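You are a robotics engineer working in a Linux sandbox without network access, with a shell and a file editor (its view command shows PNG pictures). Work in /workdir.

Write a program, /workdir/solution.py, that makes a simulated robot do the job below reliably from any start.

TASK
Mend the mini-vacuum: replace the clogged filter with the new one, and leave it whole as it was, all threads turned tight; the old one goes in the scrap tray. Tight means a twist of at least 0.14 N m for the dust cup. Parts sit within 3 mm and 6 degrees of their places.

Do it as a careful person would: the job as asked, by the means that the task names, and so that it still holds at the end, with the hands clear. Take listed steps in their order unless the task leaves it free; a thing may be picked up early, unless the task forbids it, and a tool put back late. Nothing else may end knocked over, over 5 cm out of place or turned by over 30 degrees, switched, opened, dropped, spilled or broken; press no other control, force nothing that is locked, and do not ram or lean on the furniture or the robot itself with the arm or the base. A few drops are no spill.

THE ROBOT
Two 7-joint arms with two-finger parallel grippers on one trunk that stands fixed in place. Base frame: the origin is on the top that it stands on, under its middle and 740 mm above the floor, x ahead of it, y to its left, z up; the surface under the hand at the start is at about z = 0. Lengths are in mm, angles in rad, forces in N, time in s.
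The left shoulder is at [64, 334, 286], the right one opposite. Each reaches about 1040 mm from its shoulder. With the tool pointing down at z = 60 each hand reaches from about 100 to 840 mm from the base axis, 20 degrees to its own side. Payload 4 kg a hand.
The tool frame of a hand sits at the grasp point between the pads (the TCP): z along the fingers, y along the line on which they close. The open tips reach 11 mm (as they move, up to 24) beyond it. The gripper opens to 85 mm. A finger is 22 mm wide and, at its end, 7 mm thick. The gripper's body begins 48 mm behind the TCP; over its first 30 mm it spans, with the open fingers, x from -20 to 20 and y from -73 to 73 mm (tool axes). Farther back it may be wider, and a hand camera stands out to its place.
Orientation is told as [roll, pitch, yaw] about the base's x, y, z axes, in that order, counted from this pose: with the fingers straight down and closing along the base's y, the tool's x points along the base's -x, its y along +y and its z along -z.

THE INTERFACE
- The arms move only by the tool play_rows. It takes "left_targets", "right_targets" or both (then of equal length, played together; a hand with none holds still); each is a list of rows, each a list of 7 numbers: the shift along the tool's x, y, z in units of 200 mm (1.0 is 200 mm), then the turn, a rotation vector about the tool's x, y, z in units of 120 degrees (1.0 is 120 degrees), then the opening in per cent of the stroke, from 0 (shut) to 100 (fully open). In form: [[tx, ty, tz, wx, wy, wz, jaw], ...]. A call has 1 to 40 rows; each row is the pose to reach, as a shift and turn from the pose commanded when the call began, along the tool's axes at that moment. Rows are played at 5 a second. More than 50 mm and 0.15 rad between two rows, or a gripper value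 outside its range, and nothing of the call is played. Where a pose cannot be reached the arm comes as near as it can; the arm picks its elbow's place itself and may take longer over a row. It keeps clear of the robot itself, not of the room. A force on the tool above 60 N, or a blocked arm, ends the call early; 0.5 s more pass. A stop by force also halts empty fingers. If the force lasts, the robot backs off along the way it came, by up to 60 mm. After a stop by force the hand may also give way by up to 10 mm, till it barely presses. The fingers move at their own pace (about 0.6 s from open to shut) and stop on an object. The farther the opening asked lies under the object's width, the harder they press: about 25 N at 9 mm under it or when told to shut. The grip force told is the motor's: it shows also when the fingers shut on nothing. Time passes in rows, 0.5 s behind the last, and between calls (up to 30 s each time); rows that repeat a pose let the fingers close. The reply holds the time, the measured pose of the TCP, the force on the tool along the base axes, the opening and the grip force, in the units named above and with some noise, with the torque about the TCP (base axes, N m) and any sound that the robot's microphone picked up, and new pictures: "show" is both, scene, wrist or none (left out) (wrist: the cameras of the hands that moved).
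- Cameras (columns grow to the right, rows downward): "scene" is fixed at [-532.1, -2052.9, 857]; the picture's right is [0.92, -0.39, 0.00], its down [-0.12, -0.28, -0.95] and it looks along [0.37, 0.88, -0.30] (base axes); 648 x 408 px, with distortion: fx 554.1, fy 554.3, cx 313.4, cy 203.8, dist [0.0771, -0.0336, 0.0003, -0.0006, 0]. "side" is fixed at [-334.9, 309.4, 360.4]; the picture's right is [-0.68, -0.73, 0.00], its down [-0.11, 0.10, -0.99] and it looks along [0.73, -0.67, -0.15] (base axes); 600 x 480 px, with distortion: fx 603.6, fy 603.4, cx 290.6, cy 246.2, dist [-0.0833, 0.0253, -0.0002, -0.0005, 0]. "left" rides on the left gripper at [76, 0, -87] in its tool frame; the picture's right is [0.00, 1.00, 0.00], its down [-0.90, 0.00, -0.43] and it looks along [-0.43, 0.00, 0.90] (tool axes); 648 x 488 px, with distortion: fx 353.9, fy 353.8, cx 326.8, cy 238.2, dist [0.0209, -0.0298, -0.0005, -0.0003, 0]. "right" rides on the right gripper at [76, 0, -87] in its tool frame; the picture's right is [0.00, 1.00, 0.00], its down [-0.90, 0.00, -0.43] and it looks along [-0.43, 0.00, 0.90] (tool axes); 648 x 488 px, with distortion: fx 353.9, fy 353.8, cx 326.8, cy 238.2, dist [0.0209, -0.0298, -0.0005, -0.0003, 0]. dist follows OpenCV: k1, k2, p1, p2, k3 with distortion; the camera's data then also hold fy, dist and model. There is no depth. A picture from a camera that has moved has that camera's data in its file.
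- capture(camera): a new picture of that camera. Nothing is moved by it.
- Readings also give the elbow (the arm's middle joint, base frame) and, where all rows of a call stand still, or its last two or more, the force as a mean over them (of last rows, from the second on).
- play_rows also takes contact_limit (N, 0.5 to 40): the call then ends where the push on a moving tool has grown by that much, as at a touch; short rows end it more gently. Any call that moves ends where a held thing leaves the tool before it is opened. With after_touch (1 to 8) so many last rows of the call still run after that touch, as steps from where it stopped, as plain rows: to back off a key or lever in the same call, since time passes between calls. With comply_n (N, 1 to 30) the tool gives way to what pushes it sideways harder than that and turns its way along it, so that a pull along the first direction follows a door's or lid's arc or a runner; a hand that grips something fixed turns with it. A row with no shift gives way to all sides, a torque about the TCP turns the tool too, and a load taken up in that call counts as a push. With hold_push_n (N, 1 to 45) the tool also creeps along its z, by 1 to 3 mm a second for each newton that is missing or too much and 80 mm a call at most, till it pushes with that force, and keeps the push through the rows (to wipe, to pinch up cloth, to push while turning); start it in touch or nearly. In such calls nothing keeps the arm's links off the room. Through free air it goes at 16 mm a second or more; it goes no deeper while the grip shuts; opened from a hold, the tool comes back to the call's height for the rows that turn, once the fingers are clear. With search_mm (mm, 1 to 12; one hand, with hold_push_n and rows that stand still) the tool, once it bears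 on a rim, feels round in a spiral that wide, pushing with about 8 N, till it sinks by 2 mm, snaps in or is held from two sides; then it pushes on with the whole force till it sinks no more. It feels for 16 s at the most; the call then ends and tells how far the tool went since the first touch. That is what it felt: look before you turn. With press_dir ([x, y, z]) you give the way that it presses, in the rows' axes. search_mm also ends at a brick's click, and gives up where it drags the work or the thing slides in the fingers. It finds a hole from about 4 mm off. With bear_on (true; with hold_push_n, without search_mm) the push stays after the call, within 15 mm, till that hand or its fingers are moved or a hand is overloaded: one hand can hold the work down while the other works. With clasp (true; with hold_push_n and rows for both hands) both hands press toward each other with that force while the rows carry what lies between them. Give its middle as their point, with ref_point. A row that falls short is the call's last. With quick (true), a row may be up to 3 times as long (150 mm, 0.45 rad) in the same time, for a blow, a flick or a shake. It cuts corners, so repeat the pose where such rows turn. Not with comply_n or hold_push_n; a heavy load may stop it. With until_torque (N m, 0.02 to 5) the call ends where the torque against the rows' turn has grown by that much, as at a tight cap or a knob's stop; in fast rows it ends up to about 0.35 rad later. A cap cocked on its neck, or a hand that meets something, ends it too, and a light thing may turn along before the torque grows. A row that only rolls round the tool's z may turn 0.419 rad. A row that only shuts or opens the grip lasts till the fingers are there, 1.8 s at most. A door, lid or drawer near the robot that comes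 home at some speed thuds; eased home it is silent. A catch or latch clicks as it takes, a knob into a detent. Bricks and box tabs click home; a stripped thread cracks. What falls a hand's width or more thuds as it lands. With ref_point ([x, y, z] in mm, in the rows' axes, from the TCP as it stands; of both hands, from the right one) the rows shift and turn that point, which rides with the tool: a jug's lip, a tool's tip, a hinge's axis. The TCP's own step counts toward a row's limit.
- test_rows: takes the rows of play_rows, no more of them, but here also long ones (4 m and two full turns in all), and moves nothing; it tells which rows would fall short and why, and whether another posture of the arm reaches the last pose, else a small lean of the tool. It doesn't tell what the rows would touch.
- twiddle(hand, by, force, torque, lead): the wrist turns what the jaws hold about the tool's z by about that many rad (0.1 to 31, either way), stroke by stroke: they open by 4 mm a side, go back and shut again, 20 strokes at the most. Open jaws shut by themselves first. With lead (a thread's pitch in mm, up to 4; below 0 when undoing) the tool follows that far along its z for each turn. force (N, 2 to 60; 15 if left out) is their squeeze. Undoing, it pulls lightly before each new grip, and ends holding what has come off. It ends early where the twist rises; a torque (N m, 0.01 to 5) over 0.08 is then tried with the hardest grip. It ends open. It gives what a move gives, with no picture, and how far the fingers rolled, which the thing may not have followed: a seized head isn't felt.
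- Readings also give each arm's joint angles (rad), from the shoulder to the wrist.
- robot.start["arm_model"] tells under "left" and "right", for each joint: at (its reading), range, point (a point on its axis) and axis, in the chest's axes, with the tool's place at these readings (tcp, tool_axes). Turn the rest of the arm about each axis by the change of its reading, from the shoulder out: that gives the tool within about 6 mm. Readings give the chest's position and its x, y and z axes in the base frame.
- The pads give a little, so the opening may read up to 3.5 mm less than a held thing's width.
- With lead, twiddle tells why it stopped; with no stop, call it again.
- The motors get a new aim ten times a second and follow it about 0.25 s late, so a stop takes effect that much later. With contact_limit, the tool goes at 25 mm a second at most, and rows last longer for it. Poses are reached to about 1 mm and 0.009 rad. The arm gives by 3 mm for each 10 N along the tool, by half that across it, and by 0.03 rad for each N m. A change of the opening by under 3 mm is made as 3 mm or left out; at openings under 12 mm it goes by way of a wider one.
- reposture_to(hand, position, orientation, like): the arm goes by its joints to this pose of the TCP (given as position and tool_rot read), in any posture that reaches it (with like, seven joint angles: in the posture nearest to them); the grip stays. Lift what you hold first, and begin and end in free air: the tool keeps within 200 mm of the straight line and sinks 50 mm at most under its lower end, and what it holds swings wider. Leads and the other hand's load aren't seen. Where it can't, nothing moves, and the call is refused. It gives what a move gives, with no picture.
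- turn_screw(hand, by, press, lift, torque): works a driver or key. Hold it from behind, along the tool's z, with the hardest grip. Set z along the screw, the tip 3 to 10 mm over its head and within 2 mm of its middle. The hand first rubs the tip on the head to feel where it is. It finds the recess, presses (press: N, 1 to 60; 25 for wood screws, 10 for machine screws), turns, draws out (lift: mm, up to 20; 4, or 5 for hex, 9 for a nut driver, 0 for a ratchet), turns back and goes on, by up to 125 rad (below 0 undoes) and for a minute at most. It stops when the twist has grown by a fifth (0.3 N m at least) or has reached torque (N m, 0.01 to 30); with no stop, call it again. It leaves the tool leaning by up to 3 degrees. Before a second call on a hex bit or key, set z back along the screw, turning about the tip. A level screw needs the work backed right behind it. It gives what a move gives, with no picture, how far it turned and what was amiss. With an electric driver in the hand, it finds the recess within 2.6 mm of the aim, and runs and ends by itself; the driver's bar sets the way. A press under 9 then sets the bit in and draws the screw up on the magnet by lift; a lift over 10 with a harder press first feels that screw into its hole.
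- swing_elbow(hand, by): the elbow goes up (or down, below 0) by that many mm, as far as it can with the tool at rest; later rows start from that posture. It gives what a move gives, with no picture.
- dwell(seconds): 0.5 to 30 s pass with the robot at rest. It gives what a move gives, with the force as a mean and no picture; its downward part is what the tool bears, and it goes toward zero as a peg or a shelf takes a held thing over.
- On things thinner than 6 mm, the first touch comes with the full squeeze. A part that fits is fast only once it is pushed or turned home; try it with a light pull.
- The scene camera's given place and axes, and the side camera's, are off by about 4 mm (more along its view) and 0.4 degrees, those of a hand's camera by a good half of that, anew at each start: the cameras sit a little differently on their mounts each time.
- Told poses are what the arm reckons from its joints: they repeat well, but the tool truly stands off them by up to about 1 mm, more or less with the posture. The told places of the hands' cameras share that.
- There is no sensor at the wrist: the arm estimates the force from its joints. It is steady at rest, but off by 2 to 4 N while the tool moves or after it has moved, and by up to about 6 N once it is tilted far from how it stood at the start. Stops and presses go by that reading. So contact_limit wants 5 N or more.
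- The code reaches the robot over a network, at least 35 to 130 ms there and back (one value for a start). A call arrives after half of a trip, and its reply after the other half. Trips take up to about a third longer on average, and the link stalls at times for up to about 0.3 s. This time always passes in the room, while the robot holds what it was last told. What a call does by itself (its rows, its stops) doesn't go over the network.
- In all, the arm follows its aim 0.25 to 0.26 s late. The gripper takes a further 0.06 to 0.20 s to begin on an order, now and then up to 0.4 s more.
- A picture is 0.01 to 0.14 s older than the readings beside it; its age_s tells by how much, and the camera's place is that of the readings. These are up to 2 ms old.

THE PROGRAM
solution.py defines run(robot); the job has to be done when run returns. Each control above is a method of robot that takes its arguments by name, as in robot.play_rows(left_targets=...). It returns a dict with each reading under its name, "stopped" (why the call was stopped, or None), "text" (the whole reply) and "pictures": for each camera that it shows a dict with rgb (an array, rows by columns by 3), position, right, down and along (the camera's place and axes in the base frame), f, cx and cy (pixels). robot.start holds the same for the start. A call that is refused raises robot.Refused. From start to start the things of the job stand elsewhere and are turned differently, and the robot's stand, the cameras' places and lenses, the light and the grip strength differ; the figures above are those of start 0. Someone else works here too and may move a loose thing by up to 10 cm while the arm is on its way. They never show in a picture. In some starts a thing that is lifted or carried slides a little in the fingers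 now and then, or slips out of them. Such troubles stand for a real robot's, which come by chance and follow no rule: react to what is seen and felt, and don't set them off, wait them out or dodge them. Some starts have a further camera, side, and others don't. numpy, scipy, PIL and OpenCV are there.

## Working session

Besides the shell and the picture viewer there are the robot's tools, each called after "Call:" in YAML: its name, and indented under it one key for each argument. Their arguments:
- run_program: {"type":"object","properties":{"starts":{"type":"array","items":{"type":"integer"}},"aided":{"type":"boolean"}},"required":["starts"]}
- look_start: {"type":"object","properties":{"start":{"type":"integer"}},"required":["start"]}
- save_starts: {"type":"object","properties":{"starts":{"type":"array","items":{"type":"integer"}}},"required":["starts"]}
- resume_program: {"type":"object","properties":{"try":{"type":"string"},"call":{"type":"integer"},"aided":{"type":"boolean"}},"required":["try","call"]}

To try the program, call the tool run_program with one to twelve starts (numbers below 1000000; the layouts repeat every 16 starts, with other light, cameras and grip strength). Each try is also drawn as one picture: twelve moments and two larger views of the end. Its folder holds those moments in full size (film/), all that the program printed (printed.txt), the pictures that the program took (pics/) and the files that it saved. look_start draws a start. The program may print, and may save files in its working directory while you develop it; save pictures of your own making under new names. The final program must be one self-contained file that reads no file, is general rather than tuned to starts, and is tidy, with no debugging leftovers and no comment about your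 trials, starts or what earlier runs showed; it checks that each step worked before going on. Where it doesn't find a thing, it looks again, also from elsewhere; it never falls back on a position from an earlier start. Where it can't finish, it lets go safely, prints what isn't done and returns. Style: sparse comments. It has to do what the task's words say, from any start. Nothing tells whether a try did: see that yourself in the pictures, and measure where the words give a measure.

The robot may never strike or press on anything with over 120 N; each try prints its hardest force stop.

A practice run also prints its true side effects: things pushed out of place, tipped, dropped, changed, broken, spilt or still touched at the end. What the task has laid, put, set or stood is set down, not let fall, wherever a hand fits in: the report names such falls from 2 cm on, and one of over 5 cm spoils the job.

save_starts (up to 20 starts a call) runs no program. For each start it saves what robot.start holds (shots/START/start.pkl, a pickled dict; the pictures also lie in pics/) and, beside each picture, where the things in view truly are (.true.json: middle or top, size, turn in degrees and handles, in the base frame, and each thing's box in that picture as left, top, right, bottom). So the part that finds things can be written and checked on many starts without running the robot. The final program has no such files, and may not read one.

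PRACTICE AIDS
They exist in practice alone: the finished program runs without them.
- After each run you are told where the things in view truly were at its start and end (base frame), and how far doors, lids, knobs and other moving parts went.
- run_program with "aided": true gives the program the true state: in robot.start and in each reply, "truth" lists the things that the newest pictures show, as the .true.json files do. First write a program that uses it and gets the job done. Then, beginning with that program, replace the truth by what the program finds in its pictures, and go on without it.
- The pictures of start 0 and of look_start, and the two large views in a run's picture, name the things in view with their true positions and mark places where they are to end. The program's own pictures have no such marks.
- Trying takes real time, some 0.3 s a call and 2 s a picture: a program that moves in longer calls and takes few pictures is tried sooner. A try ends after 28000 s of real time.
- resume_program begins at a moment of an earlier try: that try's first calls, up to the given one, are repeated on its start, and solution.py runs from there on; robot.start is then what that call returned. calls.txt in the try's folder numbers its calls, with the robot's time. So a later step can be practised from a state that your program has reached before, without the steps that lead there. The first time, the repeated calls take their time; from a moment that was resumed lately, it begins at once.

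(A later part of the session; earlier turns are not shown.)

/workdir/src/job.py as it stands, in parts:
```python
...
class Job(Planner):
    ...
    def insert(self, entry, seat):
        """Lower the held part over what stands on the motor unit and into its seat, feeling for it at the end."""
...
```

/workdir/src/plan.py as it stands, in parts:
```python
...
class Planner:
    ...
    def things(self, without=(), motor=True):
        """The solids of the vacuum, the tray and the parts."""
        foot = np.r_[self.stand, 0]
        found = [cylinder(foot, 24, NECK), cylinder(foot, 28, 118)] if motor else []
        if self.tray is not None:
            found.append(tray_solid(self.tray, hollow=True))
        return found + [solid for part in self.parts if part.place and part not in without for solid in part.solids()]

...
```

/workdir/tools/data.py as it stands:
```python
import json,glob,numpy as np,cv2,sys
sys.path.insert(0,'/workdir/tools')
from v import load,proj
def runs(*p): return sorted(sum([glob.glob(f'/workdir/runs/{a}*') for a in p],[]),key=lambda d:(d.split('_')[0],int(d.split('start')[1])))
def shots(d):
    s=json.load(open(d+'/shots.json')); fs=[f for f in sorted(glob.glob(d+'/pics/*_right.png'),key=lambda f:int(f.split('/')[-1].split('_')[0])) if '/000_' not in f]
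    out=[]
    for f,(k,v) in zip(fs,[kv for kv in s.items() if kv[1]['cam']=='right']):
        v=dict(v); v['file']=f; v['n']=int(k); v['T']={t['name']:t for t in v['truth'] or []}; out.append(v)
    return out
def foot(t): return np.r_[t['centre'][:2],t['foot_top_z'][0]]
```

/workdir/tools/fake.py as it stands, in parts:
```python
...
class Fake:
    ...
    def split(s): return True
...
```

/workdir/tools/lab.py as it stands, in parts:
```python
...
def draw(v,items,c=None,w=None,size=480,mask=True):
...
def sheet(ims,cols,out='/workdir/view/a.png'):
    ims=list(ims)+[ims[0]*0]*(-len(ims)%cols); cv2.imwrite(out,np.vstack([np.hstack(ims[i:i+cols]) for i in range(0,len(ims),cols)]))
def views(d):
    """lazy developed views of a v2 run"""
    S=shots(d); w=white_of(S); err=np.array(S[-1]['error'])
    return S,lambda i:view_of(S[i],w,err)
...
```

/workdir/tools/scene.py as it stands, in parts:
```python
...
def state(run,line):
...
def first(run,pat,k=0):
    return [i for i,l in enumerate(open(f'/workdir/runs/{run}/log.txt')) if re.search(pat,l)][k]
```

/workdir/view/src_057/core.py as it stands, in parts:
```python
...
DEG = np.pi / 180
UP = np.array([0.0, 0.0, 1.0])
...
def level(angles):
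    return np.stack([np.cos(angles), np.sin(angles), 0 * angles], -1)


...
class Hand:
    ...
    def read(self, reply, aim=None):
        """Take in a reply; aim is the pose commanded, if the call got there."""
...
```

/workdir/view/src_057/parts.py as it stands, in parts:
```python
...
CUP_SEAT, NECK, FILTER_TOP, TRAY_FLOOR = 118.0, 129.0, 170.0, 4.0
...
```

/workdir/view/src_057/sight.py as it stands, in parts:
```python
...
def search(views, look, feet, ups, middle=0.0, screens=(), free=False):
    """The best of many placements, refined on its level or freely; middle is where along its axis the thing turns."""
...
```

```bash
cd /workdir; ls runs/058_start636 | head; ls runs/058_start636/film | head -20; ls runs/058_start636/pics | tail -8; grep -n -i "trying again\|cannot get\|Stopped" runs/058_start636/log.txt | head
```

```text
calls.txt
film
film.png
log.txt
mount.json
pics
printed.txt
shots.json
solution.py
00_0s.png
01_17s.png
02_37s.png
03_67s.png
04_97s.png
05_122s.png
06_147s.png
07_176s.png
08_217s.png
09_270s.png
10_335s.png
11_394s.png
223_right.json
223_right.png
226_right.json
226_right.png
229_right.json
229_right.png
232_right.json
232_right.png
50:51 t116 R  lower<put p[451.3 -327.2 86.5] r[0.00 -0.00 2.82] F[1.0 0.0 1.0] o55.6 ff38.1 q7 -0.5 stopped in row 8 (right hand): TOUCH
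75:73 t154 R  lower<put p[466.9 -144.5 42.1] r[0.00 -0.01 -2.51] F[1.3 0.1 -1.4] o42.8 ff37.5 q7 -0.1 stopped in row 9 (right hand): TOUCH
93:88 t176 R  travel<go_above p[217.2 -75.5 269.9] r[0.00 0.04 -3.02] F[1.5 0.3 0.1] o0.0 ff28.8 q7 -1.0 heard: thud stopped in row 9 (right hand): the held thing left the tool
94:Trying again: the foam sleeve slipped out of the fingers.
130:117 t230 R  lower<put p[316.2 -335.5 54.6] r[-0.00 -0.00 3.04] F[2.0 -1.4 1.2] o26.0 ff37.7 q7 -0.4 stopped in row 9 (right hand): TOUCH
155:137 t260 R  insert<fit_on p[330.2 -200.5 163.5] r[0.00 -0.53 -2.73] F[0.1 -2.3 -0.2] o25.6 ff37.6 q7 -0.3 stopped in row 8 (right hand): TOUCH
161:Trying again: the hand cannot get at the foam sleeve.
180:Trying again: the hand cannot get at the foam sleeve.
200:Trying again: the hand cannot get at the foam sleeve.
220:Trying again: the hand cannot get at the foam sleeve.
```

```bash
cd /workdir; cat src/sight.py; cat tools/lab.py | head -50
```

```text
# Hue as log(r/g) and log(b/g) with its leeway, then the range of brightness; the bare table is (0, 0) and 1.
COLOURS = {
    "table": ((0, 0), 0.04, 0.4, 9),
    "white": ((-0.03, 0.07), 0.04, 0.3, 9),
    "pale": ((-0.02, 0.05), 0.045, 0.3, 9),
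    "grey": ((-0.04, 0.09), 0.09, 0, 9),
    "dark": ((-0.05, 0.11), 0.13, 0, 0.52),
    "tan": ((0.05, -0.05), 0.05, 0.2, 0.95),
    "brown": ((0.11, -0.1), 0.15, 0, 0.4),
    "orange": ((0.54, -0.47), (0.2, 0.36), 0, 9),
    "murky": ((0.4, -0.15), (0.3, 0.4), 0, 0.22),
    "blue": ((-0.54, 0.6), 0.3, 0, 9),
    "red": ((0.8, 0), 0.3, 0, 9),
}


def camera_axes(picture):
    return np.array([picture[key] for key in ("right", "down", "along")], float).T


def table_colour(pictures):
    pixels = np.vstack([cv2.blur(p["rgb"], (3, 3))[:300:4, ::4].reshape(-1, 3) for p in pictures]) + 1.0
    hue = np.log(pixels[:, ::2] / pixels[:, 1:2])
    keep = (abs(hue) < 0.35).all(1) & (pixels[:, 1] > np.percentile(pixels[:, 1], 40))
    for leeway in (0.06, 0.03):
        keep &= (abs(hue - np.median(hue[keep], 0)) < leeway).all(1)
    return np.median(pixels[keep], 0)


def sample(image, pixels):
    flat = pixels.reshape(-1, pixels.shape[-2], 2).astype(np.float32)
    return cv2.remap(image, flat, None, cv2.INTER_LINEAR).reshape(pixels.shape[:-1] + image.shape[2:])


class View:
    """A picture from a hand's camera, with maps of its edges and colours."""

    def __init__(self, picture, mount, tcp, opening):
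        self.picture, self.mount, self.tcp, self.opening, self.maps = picture, mount, tcp, opening, {}
        self.told = camera_axes(picture)
        self.tool = self.told @ mount[1].T
        self.correct(np.zeros(6))

    def correct(self, error):
        """Place the camera by the hand's own reading, corrected by a shift and a turn in the camera's axes."""
        self.eye = self.tcp + self.tool @ self.mount[0] + self.told @ error[:3]
        self.frame = self.told @ Rotation.from_rotvec(error[3:]).as_matrix()

    def project(self, points):
        p = self.picture
        local = (points - self.eye) @ self.frame
        x, y = np.moveaxis(np.clip(local[..., :2] / np.maximum(local[..., 2:], 1), -1.3, 1.3), -1, 0)
        k1, k2, p1, p2, k3 = p["dist"]
        square = x * x + y * y
        gain = 1 + square * (k1 + square * (k2 + square * k3))
        return np.stack([p["f"] * (x * gain + 2 * p1 * x * y + p2 * (square + 2 * x * x)) + p["cx"],
                         p["fy"] * (y * gain + 2 * p2 * x * y + p1 * (square + 2 * y * y)) + p["cy"]], -1)

    def develop(self, white):
        image = self.picture["rgb"].astype(np.float32) / white.astype(np.float32)
        light = np.log(image + 0.25)
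        grey = light.mean(-1)
        tensor = 0
        for channel, blur in ((grey, 0.9), (1.5 * (light[..., 0] - grey), 1.3), (1.5 * (light[..., 2] - grey), 1.3)):
            dy, dx = np.gradient(cv2.GaussianBlur(channel, (0, 0), blur))
            tensor = tensor + np.dstack([dx * dx - dy * dy, 2 * dx * dy, dx * dx + dy * dy])
        self.edges = tensor[..., :2] / (cv2.dilate(tensor[..., 2], np.ones((5, 5))) + 0.013 ** 2)[..., None]
        smooth = cv2.GaussianBlur(image, (0, 0), 1.2) + 0.01
        self.hue, self.brightness = np.log(smooth[..., ::2] / smooth[..., 1:2]), smooth[..., 1]
        self.clear = self.beside_fingers()

    def beside_fingers(self):
        clear = np.zeros(self.brightness.shape, np.float32)
        clear[3:-40, 3:-3] = 1
        half, tip = self.opening / 2, fingertip(self.opening)
        boxes = [(11.5, (half, half + 9), (tip - 40, tip)), (12, (half + 6, half + 15), (tip - 50, tip - 9)),
                 (20, (half + 3, half + 26), (tip - 62, tip - 38)),
                 (20, (half / 2 + 6, half / 2 + 48), (-80, tip - 56))]
        for side in (-1, 1):
            for width, ys, zs in boxes:
                corners = np.array([(x, side * y, z) for x in (-width, width) for y in ys for z in zs])
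                outline = cv2.convexHull(self.project(self.tcp + corners @ self.tool.T).round().astype(np.int32))
                cv2.fillConvexPoly(clear, outline, 0)
        return cv2.erode(clear, np.ones((3, 3)))

    def colour(self, name):
        if name not in self.maps:
            hue, leeway, least, most = COLOURS[name]
            off = np.linalg.norm((self.hue - hue) / leeway, axis=-1)
            lit = np.clip(np.minimum(self.brightness - least + 0.1, most + 0.1 - self.brightness) * 10, 0, 1)
            self.maps[name] = (lit / (1 + off ** 6)).astype(np.float32)
        return self.maps[name]

    def soft_edges(self, blur):
        if blur and blur not in self.maps:
            self.maps[blur] = cv2.GaussianBlur(self.edges, (0, 0), blur) * float(np.hypot(1, blur))
        return self.maps[blur] if blur else self.edges


class Lathe:
    """The look of a round thing. Its profile runs from the middle of the top round the outside; each row gives
    a ring's radius, height and weight as an edge, then the colour and outline weight of the face after it."""

    def __init__(self, *profile, squash=1.0):
        self.stretch = np.array([1, squash, 1])
        corners = np.array([row[:2] for row in profile], float)
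        run = np.diff(corners, axis=0)
        normals = unit(np.c_[-run[:, 1], run[:, 0]])
        rings, outlines, patches = [], [], []
        for i, (radius, height, weight, colour, outline) in enumerate(profile):
            before, after = normals[max(i - 1, 0)], normals[min(i, len(normals) - 1)]
            if weight:
                rings += [(radius, height, angle, weight, *before, *after) for angle in np.arange(-174, 180, 12) * DEG]
            if outline:
                count = int(np.clip(np.linalg.norm(run[i]) / 6, 1, 6))
                outlines += [(*(corners[i] + run[i] * (k + 0.5) / count), side, outline, *after)
                             for k in range(count) for side in (-1, 1)]
            if colour:
                patches += [(*(corners[i] + run[i] * share), angle, list(COLOURS).index(colour), *after)
                            for share in (0.3, 0.75) for angle in np.arange(-160, 180, 40) * DEG]
        self.rings, self.outlines, self.patches = (np.array(rows, float).T for rows in (rings, outlines, patches))

    def seen_from(self, feet, ups, eye):
        """The eye's place beside each placement, a map into the base frame, and how squarely faces are seen."""
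        rise = dot(eye - feet, ups)[:, None]
        toward = eye - feet - rise * ups
        out = np.linalg.norm(toward, axis=1)[:, None] + 1e-6
        frames = np.stack([unit(toward), np.cross(ups, unit(toward)), ups], 1)

        def place(x, y, z):
            return np.stack(np.broadcast_arrays(x, y, z + 0 * out), -1) * self.stretch @ frames

        def facing(r, h, angle, nr, nh):
            return (nr * (out * np.cos(angle) - r) + nh * (rise - h)) / np.hypot(out, rise - h)

        return out, rise, place, facing

    def edges(self, feet, ups, eye):
        """For each placement: points on its edges, their directions and their weights."""
        out, rise, place, facing = self.seen_from(feet, ups, eye)
        r, h, angle, weight, *normals = self.rings
        front = np.maximum(facing(r, h, angle, *normals[:2]), facing(r, h, angle, *normals[2:]))
        rings = (place(r * np.cos(angle), r * np.sin(angle), h), place(-np.sin(angle), np.cos(angle), 0),
                 weight * np.clip(front * 12, 0, 1))
        r, h, side, weight, nr, nh = self.outlines
        cos = (r - nh / nr * (rise - h)) / out
        sin = side * np.sqrt(np.maximum(1 - cos ** 2, 0))
        lying = 1 - ups[:, 2:] ** 2
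        weight = weight * (abs(cos) < 0.9) * (1 + 4 * lying)
        outlines = place(r * cos, r * sin, h), place(nh * cos, nh * sin, -nr), weight
        points, tangents, weights = (np.hstack(pair) for pair in zip(rings, outlines))
        return feet[:, None] + points, tangents, weights

    def spots(self, feet, ups, eye):
        """For each placement: points on its faces, their colours and their weights."""
        _, _, place, facing = self.seen_from(feet, ups, eye)
        r, h, angle, colour, nr, nh = self.patches
        # An end face that looks sideways takes its hue from the table.
        trust = np.where(abs(nh) > 0.9, np.clip(2 * nh * ups[:, 2:], 0.2, 1), 1)
        return (feet[:, None] + place(r * np.cos(angle), r * np.sin(angle), h), colour.astype(int),
                trust * np.clip(facing(r, h, angle, nr, nh) * 3 - 0.2, 0, 1))


class TrayLook:
    """The rim and the inside of the scrap tray, placed by its middle and the direction of its long side."""

    def edges(self, feet, ways, eye):
        steps = np.linspace(-0.85, 0.85, 12)
        rim = np.array([(60 * s, 50 * side, 30, 1, 0, 0) for s in steps for side in (-1, 1)]
                       + [(60 * side, 50 * s, 30, 0, 1, 0) for s in steps for side in (-1, 1)])
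        frames = np.stack([ways, np.cross(UP, ways), 0 * ways + UP], 1)
        return feet[:, None] + rim[:, :3] @ frames, rim[:, 3:] @ frames, np.ones((len(feet), len(rim)))

    def spots(self, feet, ways, eye):
        inside = np.array([(56 * x, 46 * y, 30) for x in np.linspace(-1, 1, 5) for y in np.linspace(-1, 1, 5)])
        frames = np.stack([ways, np.cross(UP, ways), 0 * ways + UP], 1)
        return feet[:, None] + inside @ frames, np.full(25, list(COLOURS).index("red")), np.ones((len(feet), 25))


def in_sight(view, points, pixels, screens):
    """Whether points are free of the fingers and, going by the first placement, of the screening solids."""
    seen = sample(view.clear, pixels)
    if screens:
        rays = points[0, :, None] + unit(view.eye - points[0])[:, None] * np.arange(3, 150, 4)[:, None]
        seen *= np.min([screen(rays) for screen in screens], (0, 2)) > 0
    return seen


def edge_match(view, look, feet, ups, blur, screens):
    """How well the edges of placements agree with a picture, and the share of them that is in sight."""
    points, tangents, weights = look.edges(feet, ups, view.eye)
    pixels = view.project(points)
    dx, dy = np.moveaxis(unit(view.project(points + 0.5 * tangents) - pixels), -1, 0)
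    edge = sample(view.soft_edges(blur), pixels)
    seen = weights * in_sight(view, points, pixels, screens)
    along = edge[..., 0] * (dy * dy - dx * dx) - 2 * edge[..., 1] * dx * dy
    return dot(seen, along) / (seen.sum(1) + 2), seen.sum(1) / weights.sum(1)


def colour_match(view, look, feet, ups, screens=()):
    points, colours, weights = look.spots(feet, ups, view.eye)
    pixels = view.project(points)
    seen = weights * in_sight(view, points, pixels, screens)
    agree = sum(dot(seen[:, colours == c], sample(view.colour(list(COLOURS)[c]), pixels[:, colours == c]))
                for c in set(colours))
    return agree / (seen.sum(1) + 0.5)


def best_views(scores):
    """Of several views, the worst third may have had something in the way."""
    return np.sort(scores, 0)[-((2 * len(scores) + 2) // 3):].mean(0)


def likeness(views, look, feet, ups, blur=0, screens=()):
    """One score for each placement: 0.6 or more for a true match, under 0.4 for chance."""
    scores = []
    for view in views:
        edges, share = edge_match(view, look, feet, ups, blur, screens)
        colours = colour_match(view, look, feet, ups, screens)
        scores.append((edges + 0.15) * (colours + 0.3) * np.minimum(share / 0.3, 1))
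    return best_views(scores)


def fit(views, look, foot, up, shifts, turns=(), pivot=None, screens=()):
    """The best placement near a guess, within about these shifts and these turns round a pivot; and its score."""
    ways = np.vstack([np.c_[shifts, np.zeros((len(shifts), 3))]] + [np.r_[0, 0, 0, turn] for turn in turns])
    pivot = foot if pivot is None else pivot
    reach = np.linalg.norm(shifts, axis=1).max() * views[0].picture["f"] / np.linalg.norm(views[0].eye - foot)
    dice, count = np.random.default_rng(1), 100 * len(ways)
    elite, scatter = np.zeros((1, len(ways))), np.eye(len(ways)) * 0.6
    while True:
        parents = elite[(dice.random(count) ** 2 * len(elite)).astype(int)]
        tries = np.vstack([elite, parents + dice.normal(size=parents.shape) @ scatter])
        moves = tries @ ways
        turned = Rotation.from_rotvec(moves[:, 3:])
        feet, ups = pivot + turned.apply(foot - pivot) + moves[:, :3], turned.apply(up)
        gap = reach / count ** (1 / len(ways))
        scores = likeness(views, look, feet, ups, 3 if gap > 6 else 1.5 if gap > 2.5 else 0, screens)
        order = np.argsort(0.02 * dot(tries, tries) - scores)
        if reach < 0.8:
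            return feet[order[0]], ups[order[0]], scores[order[0]]
        elite = tries[order[:count // 16]]
        variance = 0.1 * scatter.T @ scatter + 0.25 * np.cov(elite.T)
        scatter, reach = np.linalg.cholesky(variance).T, reach * 0.55


def across(axis):
    """Two directions square to an axis and to each other."""
    return np.linalg.svd(axis[None])[2][1:]


def search(views, look, feet, ups, middle=0.0, screens=(), free=False):
    """The best of many placements, refined on its level or freely; middle is where along its axis the thing turns."""
    ups = np.broadcast_to(ups, feet.shape)
    batches = np.array_split(np.arange(len(feet)), len(feet) // 4000 + 1)
    hues = np.concatenate([best_views([colour_match(view, look, feet[i], ups[i]) for view in views]) for i in batches])
    keep = np.argsort(-hues)[:4000]
    keep = keep[hues[keep] > 0.25]
    found = [(None, None, 0.0)]
    if len(keep):
        feet, ups = feet[keep], ups[keep]
        scores = likeness(views, look, feet, ups, 1.5)
        for _ in range(3 if free else 8):
            best = np.argmax(scores)
            if scores[best] < 0.4 * found[-1][2] or scores[best] <= 0:
                break
            turns = 0.2 * across(ups[best]) if free else [0.15 * UP] if abs(ups[best, 2]) < 0.9 else []
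            found.append(fit(views, look, feet[best], ups[best], 5 * np.eye(3)[:2 + free], turns,
                             feet[best] + middle * ups[best], screens))
            found.sort(key=lambda placement: placement[2])
            scores[(np.linalg.norm(feet - feet[best], axis=1) < 12) & (ups @ ups[best] > 0.9)] = 0
    return found[-1]
"""offline vision bench"""
import sys,types,time; sys.path.insert(0,'/workdir/tools')
from data import *
def src(*names): return ''.join(open(f'/workdir/src/{n}.py').read() for n in names)
m=types.ModuleType('sol'); sys.modules['sol']=m; G=m.__dict__
import os
exec(compile(src('core','sight','parts','eyes','plan','job'),'sol','exec'),G)
globals().update({k:v for k,v in G.items() if not k.startswith('__')})
np.set_printoptions(precision=2,suppress=True,linewidth=200)
def mount_of(d):
    if os.path.exists(d+'/mount.json'): return tuple(np.array(x) for x in json.load(open(d+'/mount.json')))
    s=shots(d)[0]; p=load(s['file']); r=s['reply']; R=Rotation.from_euler('xyz',r['right_tool_rot']).as_matrix()@DOWNWARD
    return np.array([75.7,0,-86.5]),R.T@camera_axes(p)
_m={}
def view_of(s,white=None,mount=None):
    d=s['file'].split('/pics')[0]
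    if d not in _m: _m[d]=mount_of(d)
    v=View(load(s['file']),_m[d],np.array(s['reply']['right_position']),s['reply']['right_opening'])
    if mount is not None: v.correct(mount)
    if white is not None: v.develop(white)
    return v
def white_of(S): return table_colour([load(s['file']) for s in S[:4]])
def draw(v,items,c=None,w=None,size=480,mask=True):
    im=(255*(v.picture['rgb'][:,:,::-1]/255.)**.65).astype(np.uint8).copy()
    if mask: im[(cv2.dilate(v.clear,np.ones((3,3)))-v.clear)>0]=(255,0,255)
    if c is None: o=np.zeros(2); k=1
    else:
        u=v.project(np.asarray(c,float)).round().astype(int); u=np.clip(u,0,[647,487]); im=cv2.copyMakeBorder(im,300,300,300,300,0)[u[1]+300-w:u[1]+300+w,u[0]+300-w:u[0]+300+w]; k=size/(2*w); o=u-w-.5
        im=cv2.resize(im,(size,size),interpolation=cv2.INTER_CUBIC)
    for look,f,a in items:
        P,T,W=look.edges(np.array([f],float),np.array([a],float),v.eye)
        for p,x in zip((v.project(P[0])-o)*k-.5,W[0]):
            if x>.1: cv2.circle(im,tuple((p*16).round().astype(int)),20 if k>1.5 else 10,(0,255,0),-1,cv2.LINE_AA,4)
    return im
def sheet(ims,cols,out='/workdir/view/a.png'):
    ims=list(ims)+[ims[0]*0]*(-len(ims)%cols); cv2.imwrite(out,np.vstack([np.hstack(ims[i:i+cols]) for i in range(0,len(ims),cols)]))
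def views(d):
    """lazy developed views of a v2 run"""
    S=shots(d); w=white_of(S); err=np.array(S[-1]['error'])
    return S,lambda i:view_of(S[i],w,err)
def marks(d,pat):
    """picture numbers that precede log lines matching pat"""
    import re; n=None; out=[]
    for l in open(d+'/log.txt'):
        m=re.search(r'PIC#(\d+)',l)
        if m: n=int(m[1])
        elif re.search(pat,l): out.append((n,l.strip()))
    return out
```

```bash
cd /workdir; cat > /tmp/v636.py <<'E'
import sys; sys.path.insert(0,'/workdir/tools')
from lab import *
for run,out in (('058_start636','a'),('058_start637','b')):
    S,V=views('/workdir/runs/'+run)
    ims=[draw(V(i),[],mask=False) for i in range(len(S)-4,len(S))]
    sheet(ims,2,f'/workdir/view/{out}.png')
E
python3 /tmp/v636.py
```

```text
(no output)
```

View /workdir/view/a.png

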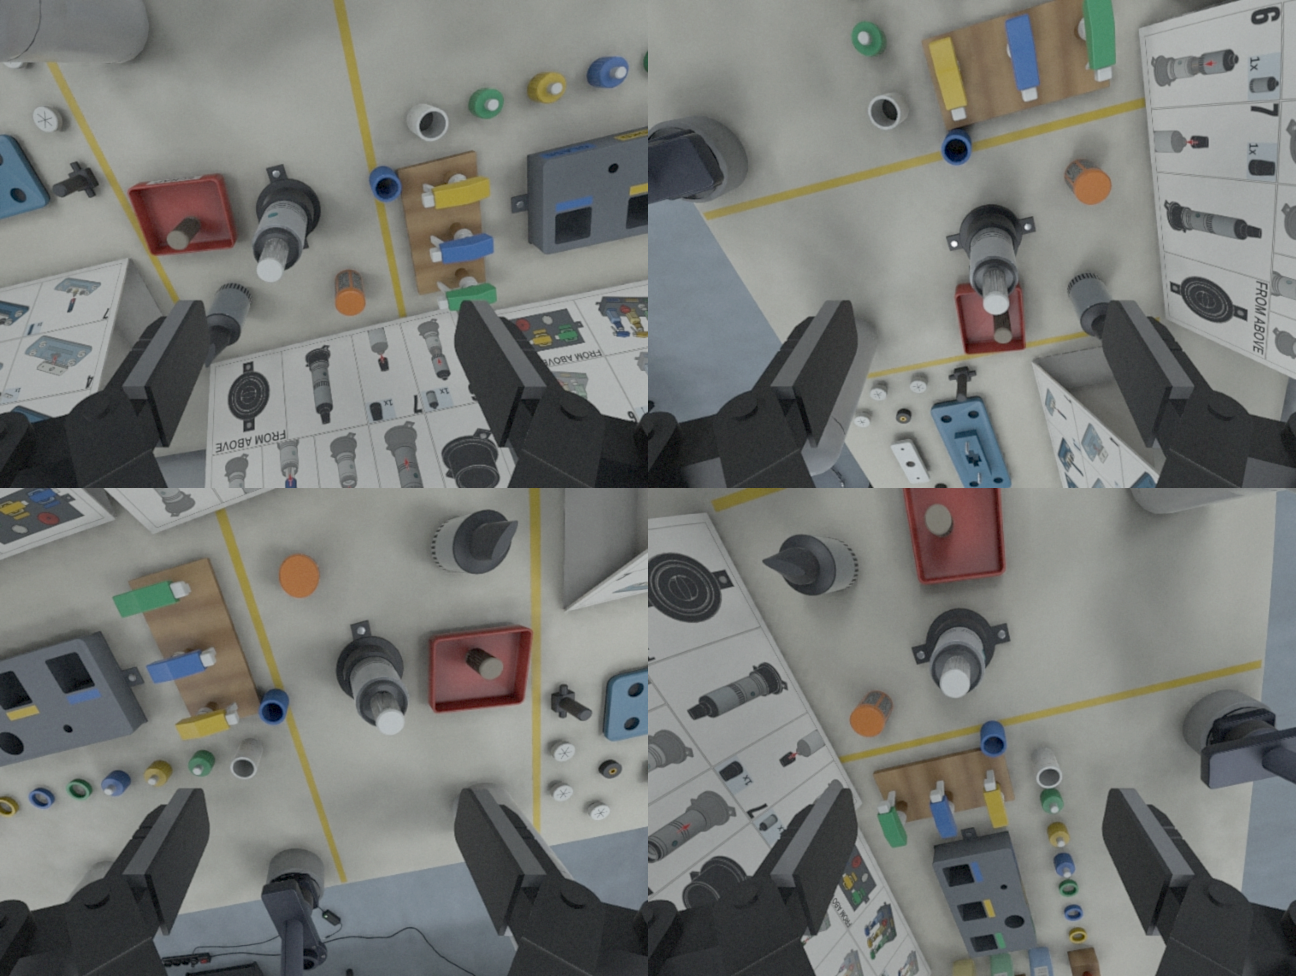

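View /workdir/view/b.png

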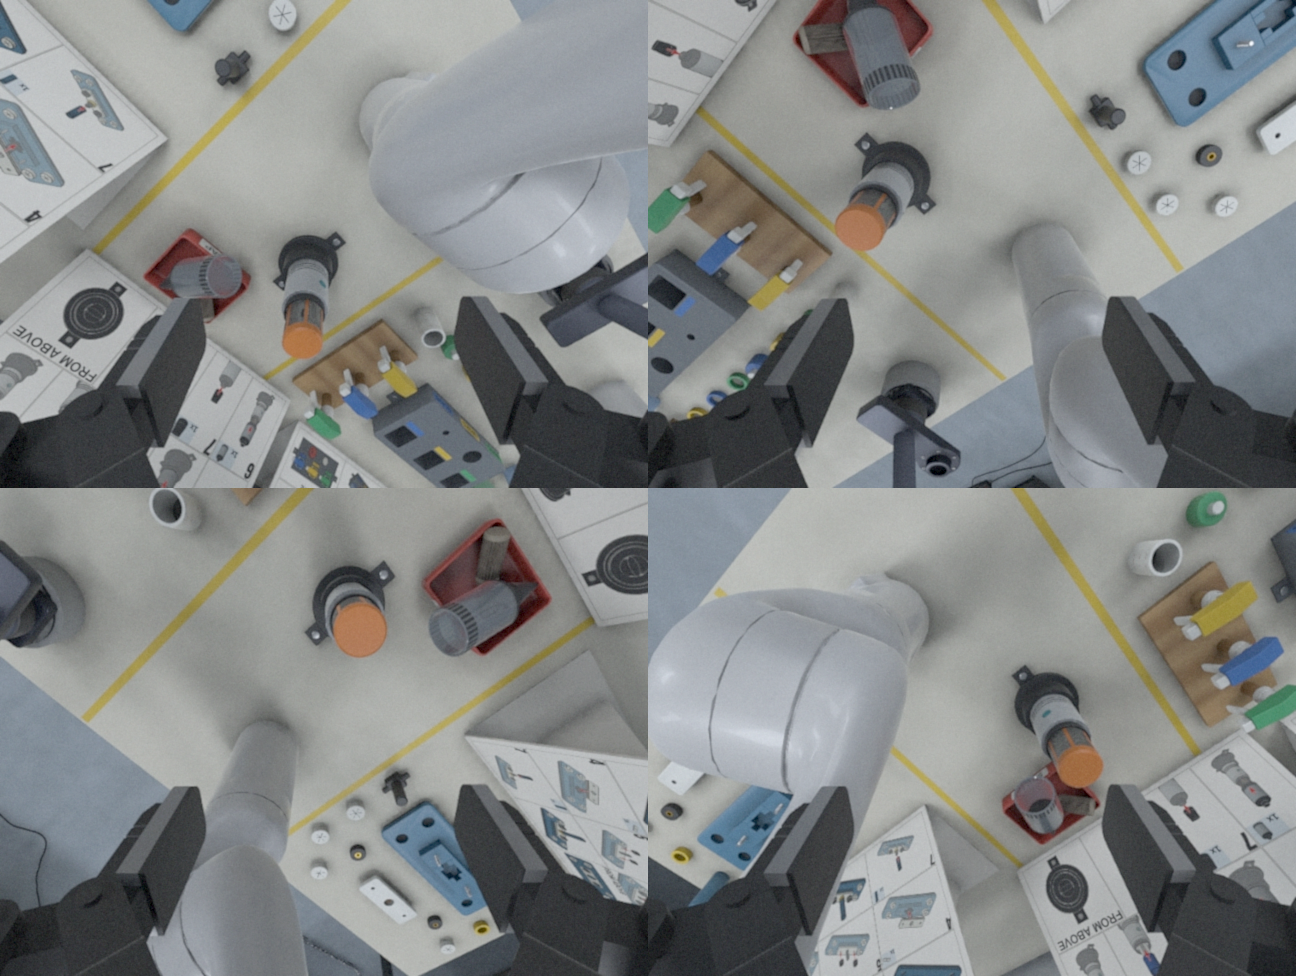

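```bash
cd /workdir; grep -n "search\|find \|Trying\|Stopped" runs/058_start637/log.txt | tail -42 | cut -c1-170 | head -44; cat tools/drops.py | head -70; cat tools/drops2.sh; cat tools/findbench.py | head -40
```

```text
11:   search 10201 0.67 278.1 -248.3 118.0 | 0.00 0.00 1.00
20:   search 39015 0.93 410.9 -339.3 0.0 | -0.04 1.00 0.00
21:   search 13390 0.74 338.0 -192.7 0.0 | 0.00 0.00 1.00
22:   find new filter True table at[338.0 -192.7 0.0]
218:Trying again: the dust cup slipped out of the fingers.
229:   search 39015 0.41 412.2 -336.5 0.0 | -0.05 1.00 0.00
231:   search 13292 0.22 439.3 -288.4 4.0 | 0.00 0.00 1.00
232:   search 13292 0.23 438.3 -301.5 64.0 | 0.00 0.00 -1.00
233:   search 104208 0.38 453.2 -278.4 17.0 | -0.54 -0.84 0.00
234:   search 30000 0.12 283.7 -264.1 145.3 | 0.28 0.48 0.83
235:   find clogged filter True tray at[455.0 -281.4 29.3] ax[-0.61 -0.79 -0.11]
236:   search 12840 0.39 525.3 -397.7 0.0 | 0.00 0.00 1.00
237:   search 12840 0.32 530.9 -403.2 131.0 | 0.00 0.00 -1.00
238:   search 102360 0.31 494.9 -372.9 32.0 | -0.97 0.25 0.00
239:   search 30000 0.19 284.7 -255.5 144.4 | 0.62 0.38 0.69
240:   find dust cup False None at[302.7 -418.7 175.6] ax[-0.01 0.01 1.00]
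249:   search 39015 0.42 412.4 -340.6 0.0 | -0.06 1.00 0.00
251:   search 11647 0.40 521.5 -401.7 0.0 | 0.00 0.00 1.00
252:   search 11647 0.24 530.1 -403.6 131.0 | 0.00 0.00 -1.00
253:   search 92232 0.30 492.8 -379.1 32.0 | -0.95 0.31 0.00
254:   search 30000 0.21 281.4 -252.2 185.0 | -0.32 0.47 0.83
255:   find dust cup False None at[302.7 -418.7 175.6] ax[-0.01 0.01 1.00]
264:   search 39015 0.39 411.4 -338.9 0.0 | -0.06 1.00 0.00
266:   search 12722 0.43 523.5 -395.0 0.0 | 0.00 0.00 1.00
267:   search 12722 0.33 535.7 -413.5 131.0 | 0.00 0.00 -1.00
268:   search 101280 0.35 496.1 -374.3 32.0 | -0.97 0.24 0.00
269:   search 30000 0.23 270.1 -249.8 150.8 | 0.93 0.15 0.34
270:   find dust cup False None at[302.7 -418.7 175.6] ax[-0.01 0.01 1.00]
279:   search 39015 0.40 411.1 -338.0 0.0 | -0.06 1.00 0.00
281:   search 9384 0.44 528.3 -398.8 0.0 | 0.00 0.00 1.00
282:   search 9384 0.27 399.2 -349.4 135.0 | 0.00 0.00 -1.00
283:   search 74352 0.33 330.2 -152.9 28.0 | -0.24 -0.97 0.00
284:   search 30000 0.19 289.1 -223.1 181.4 | 0.02 -0.03 1.00
285:   find dust cup False None at[302.7 -418.7 175.6] ax[-0.01 0.01 1.00]
294:   search 39015 0.37 412.2 -340.1 0.0 | -0.04 1.00 0.00
296:   search 13944 0.30 351.9 -332.9 0.0 | 0.00 0.00 1.00
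297:   search 13944 0.31 356.5 -336.6 131.0 | 0.00 0.00 -1.00
298:   search 110928 0.36 487.7 -394.3 32.0 | -0.91 0.40 0.00
299:   search 30000 0.16 261.0 -229.7 144.6 | 0.28 -0.81 0.51
300:   find dust cup False None at[302.7 -418.7 175.6] ax[-0.01 0.01 1.00]
321:Stopped, because the dust cup is not to be seen.
"""python3 tools/drops.py N layout [take seed]: N random drops at each carry, with diagnosis"""
import sys,os; sys.path.insert(0,'/workdir/tools'); os.environ.setdefault('MARGIN','2')
from fake import *
N=int(sys.argv[1]); J=G['Job']; rec=J.recover; note=[]; ONLY=tuple(map(int,sys.argv[3:5])); me={}
def recover(s,t):
    if 'no clear way' in str(t) or 'cannot get' in str(t):
        if os.environ.get('DEBUG'): exec(open(os.environ['DEBUG']).read(),{**G,'J':s,'np':np,'print':print}); sys.stdout.flush(); os._exit(0)
        if s.held: d=f"held {s.held.name[:3]} slant {np.degrees(G['slant'](s.in_hand)):.0f} T{np.isfinite(s.placings(s.held,'table',s.in_hand)[1]).sum()} F{np.isfinite(s.placings(s.held,'flat',s.in_hand)[1]).sum()}"
        else:
            p=s.last; d=f"{p.name[:3]} g{[int(np.isfinite(s.grasps(p,*g)[1]).sum()) for g in p.grips]}"
        note.append(d+' '+str(t)[:14])
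        if len(note)>(1 if 'clear' in str(t) else 0): raise t
    rec(s,t)
J.recover=recover; adv=J.advance
class Over(BaseException): pass
def advance(s,p,place):
    s.last=p
    if me and p.name==me['part'] and (p.axis[2]>.99 and possible(s.choose_grasp(p,'stand' if p is not s.old else 'tray',p.gape,False))): raise Over
    adv(s,p,place)
    if me and p.name==me['part'] and p.place=='tray' and p is s.old: raise Over
possible=G['possible']; J.advance=advance
arr=J.arrange
def arrange(s,*goals):
    if me and not me.get('in'):
        me['in']=1; p=[p for p in s.parts if p.name==me['part']][0]
    arr(s,*goals)
seek=J.seek
def seek_(s,p):
    seek(s,p)
    if me and not me.get('in'):
        me['in']=1; s.arrange((p,'tray' if p is s.old else 'stand')); raise Over
J.seek=seek_
def split(s):
    for seed in range(N):
        if ONLY and ONLY!=(s.takes,seed): continue
        pid=os.fork()
        if not pid: me.update(part=s.held,tag=f'{I} {s.takes} {seed}',r=s,t=time.time()); s.rng=np.random.default_rng([I,s.takes,seed]); s.drop=None; s.log=[s.held[:3]]; return True
        os.waitpid(pid,0)
    return False
Fake.split=split
I=int(sys.argv[2]); err=''
try: r,err,o=go(I,*layout(I),eval(os.environ.get('TAKES','list(range(1,10))')))
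except Over: pass
if me: print(me['tag'],f"{time.time()-me['t']:.0f}s",' '.join([x for x in me['r'].log if x[0]!='['][:9]),'||',*note[-1:],err[:400],flush=True); os._exit(0)
if err: print('MAIN',err)
#!/bin/bash
# drops2.sh N tag : runs in background, result /tmp/d_tag.txt
cd /workdir; export OMP_NUM_THREADS=1 OPENBLAS_NUM_THREADS=1
seq 0 15 | xargs -P 2 -I{} sh -c "python3 tools/drops.py $1 {} > /tmp/d_$2_{}.part 2>&1"
cat /tmp/d_$2_*.part > /tmp/d_$2.txt; rm /tmp/d_$2_*.part
echo $2: $(grep -c FAIL /tmp/d_$2.txt) of $(grep -c DROP /tmp/d_$2.txt)
"""find() on recorded overviews of fallen parts: python3 tools/findbench.py k n [name]"""
import sys,pickle; sys.path.insert(0,'/workdir/tools')
from scene import *
C=pickle.load(open('/tmp/cases.pkl','rb')); k,n=int(sys.argv[1]),int(sys.argv[2]); only=sys.argv[3] if len(sys.argv)>3 else ''
for d,g,name,t,T in [c for c in C if only in c[2]][k::n]:
    run=d.split('/')[-1]; line=first(run,f'PIC#{g[-1]} '); J,S,V,pic=state(run,line+1)
    vs=[V(i) for i in g]; p=[p for p in J.parts if p.name==name][0]; p.place=None; p.foot=np.r_[J.stand,100]
    sc=[]; f0=G['search']
    def spy(*a,**k): r=f0(*a,**k); sc.append(r[2]); return r
    G['search']=spy; t0=time.time()
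    centre=np.mean([v.tcp[:2] for v in vs],0); ok=J.find(p,vs,centre); G['search']=f0
    o=''
    if ok:
        c=p.foot+p.axis*(50 if p.nozzle else p.height/2); e=np.linalg.norm(c-t['centre']); tilt=np.degrees(np.arccos(p.axis[2]))
        dy=(np.degrees(np.arctan2(p.axis[1],p.axis[0]))-t['yaw']+90+180)%360-180
        o=f'err {e:.1f} tilt {tilt:.0f}/{t["tilt"]} dyaw {dy:.0f}'
        nxt=g[-1]+1
        if nxt<len(S) and S[nxt]['who'].startswith('approach'):
            o+=' close %.2f'%fit([V(nxt)],p.look,p.foot,p.axis,6*LEVEL,[.12*UP] if abs(p.axis[2])<.9 else [],p.middle,J.things([p]))[2]
    print(run[:3]+run[9:],g[0],name[:4],' '.join(f'{s:.2f}' for s in sc),ok,o,flush=True)
```

```bash
cd /workdir; cat > /tmp/lean.py <<'E'
import sys; sys.path.insert(0,'/workdir/tools')
from scene import *
run='058_start637'
L=open(f'/workdir/runs/{run}/log.txt').read().split('\n')
def leaning(J,part):
    dice=np.random.default_rng(3); n=60000
    pitch=dice.uniform(-50,50,(n,1))*DEG
    ups=np.sin(pitch)*UP+np.cos(pitch)*level(dice.uniform(0,2*np.pi,n))
    low=np.minimum(-part.radius*np.cos(pitch),part.height*np.sin(pitch)-part.radius*np.cos(pitch))
    if part.nozzle: low=np.minimum(low,part.length*np.sin(pitch)-8*np.cos(pitch))
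    rest=np.where(abs(pitch)<8*DEG,30,TRAY_FLOOR/2)
    mids=J.tray[:2]+dice.uniform(-1,1,(n,2))*(70,60)@level(J.tray[2]+np.array([0,np.pi/2]))[:,:2]
    return np.c_[mids-part.length/2*ups[:,:2],rest-low],ups
ims=[]
for k in range(5):
    line=first(run,'find dust cup False',k)
    J,S,V,pic=state(run,line)
    vs=[V(i) for i in range(pic-3,pic+1)]
    p=J.cup; p.place=None
    t0=time.time()
    f,a,s=search(vs,p.look,*leaning(J,p),p.length/2,J.things([p]),free=True)
    print(k,f,a,round(s,2),'%.1fs'%(time.time()-t0),J.tray,J.old.foot,J.old.axis)
    if k==0: ims=[draw(v,[(p.look,f,a)],f+a*60,110) for v in vs]; keep=f,a
sheet(ims,4)
pickle.dump(keep,open('/tmp/c637.pkl','wb'))
E
python3 /tmp/lean.py 2>&1 | head -20
```

```text
0 [ 343.05 -331.31   79.14] [ 0.83 -0.26 -0.49] 0.55 5.0s [ 410.9  -339.3     1.61] [ 455.  -281.4   29.3] [-0.61 -0.79 -0.11]
1 [ 342.73 -331.11   81.17] [ 0.81 -0.26 -0.53] 0.54 5.1s [ 410.9  -339.3     1.61] [ 452.3 -281.    29.3] [-0.57 -0.82 -0.11]
2 [ 343.42 -330.97   76.6 ] [ 0.84 -0.27 -0.48] 0.56 5.1s [ 410.9  -339.3     1.61] [ 455.1 -283.5   29.3] [-0.61 -0.79 -0.11]
3 [ 343.16 -332.06   74.7 ] [ 0.83 -0.27 -0.48] 0.56 5.3s [ 410.9  -339.3     1.61] [ 454.8 -282.2   29.3] [-0.59 -0.8  -0.11]
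4 [ 341.67 -330.38   79.6 ] [ 0.82 -0.27 -0.51] 0.6 5.5s [ 410.9  -339.3     1.61] [ 454.7 -279.4   29.3] [-0.58 -0.81 -0.11]
```

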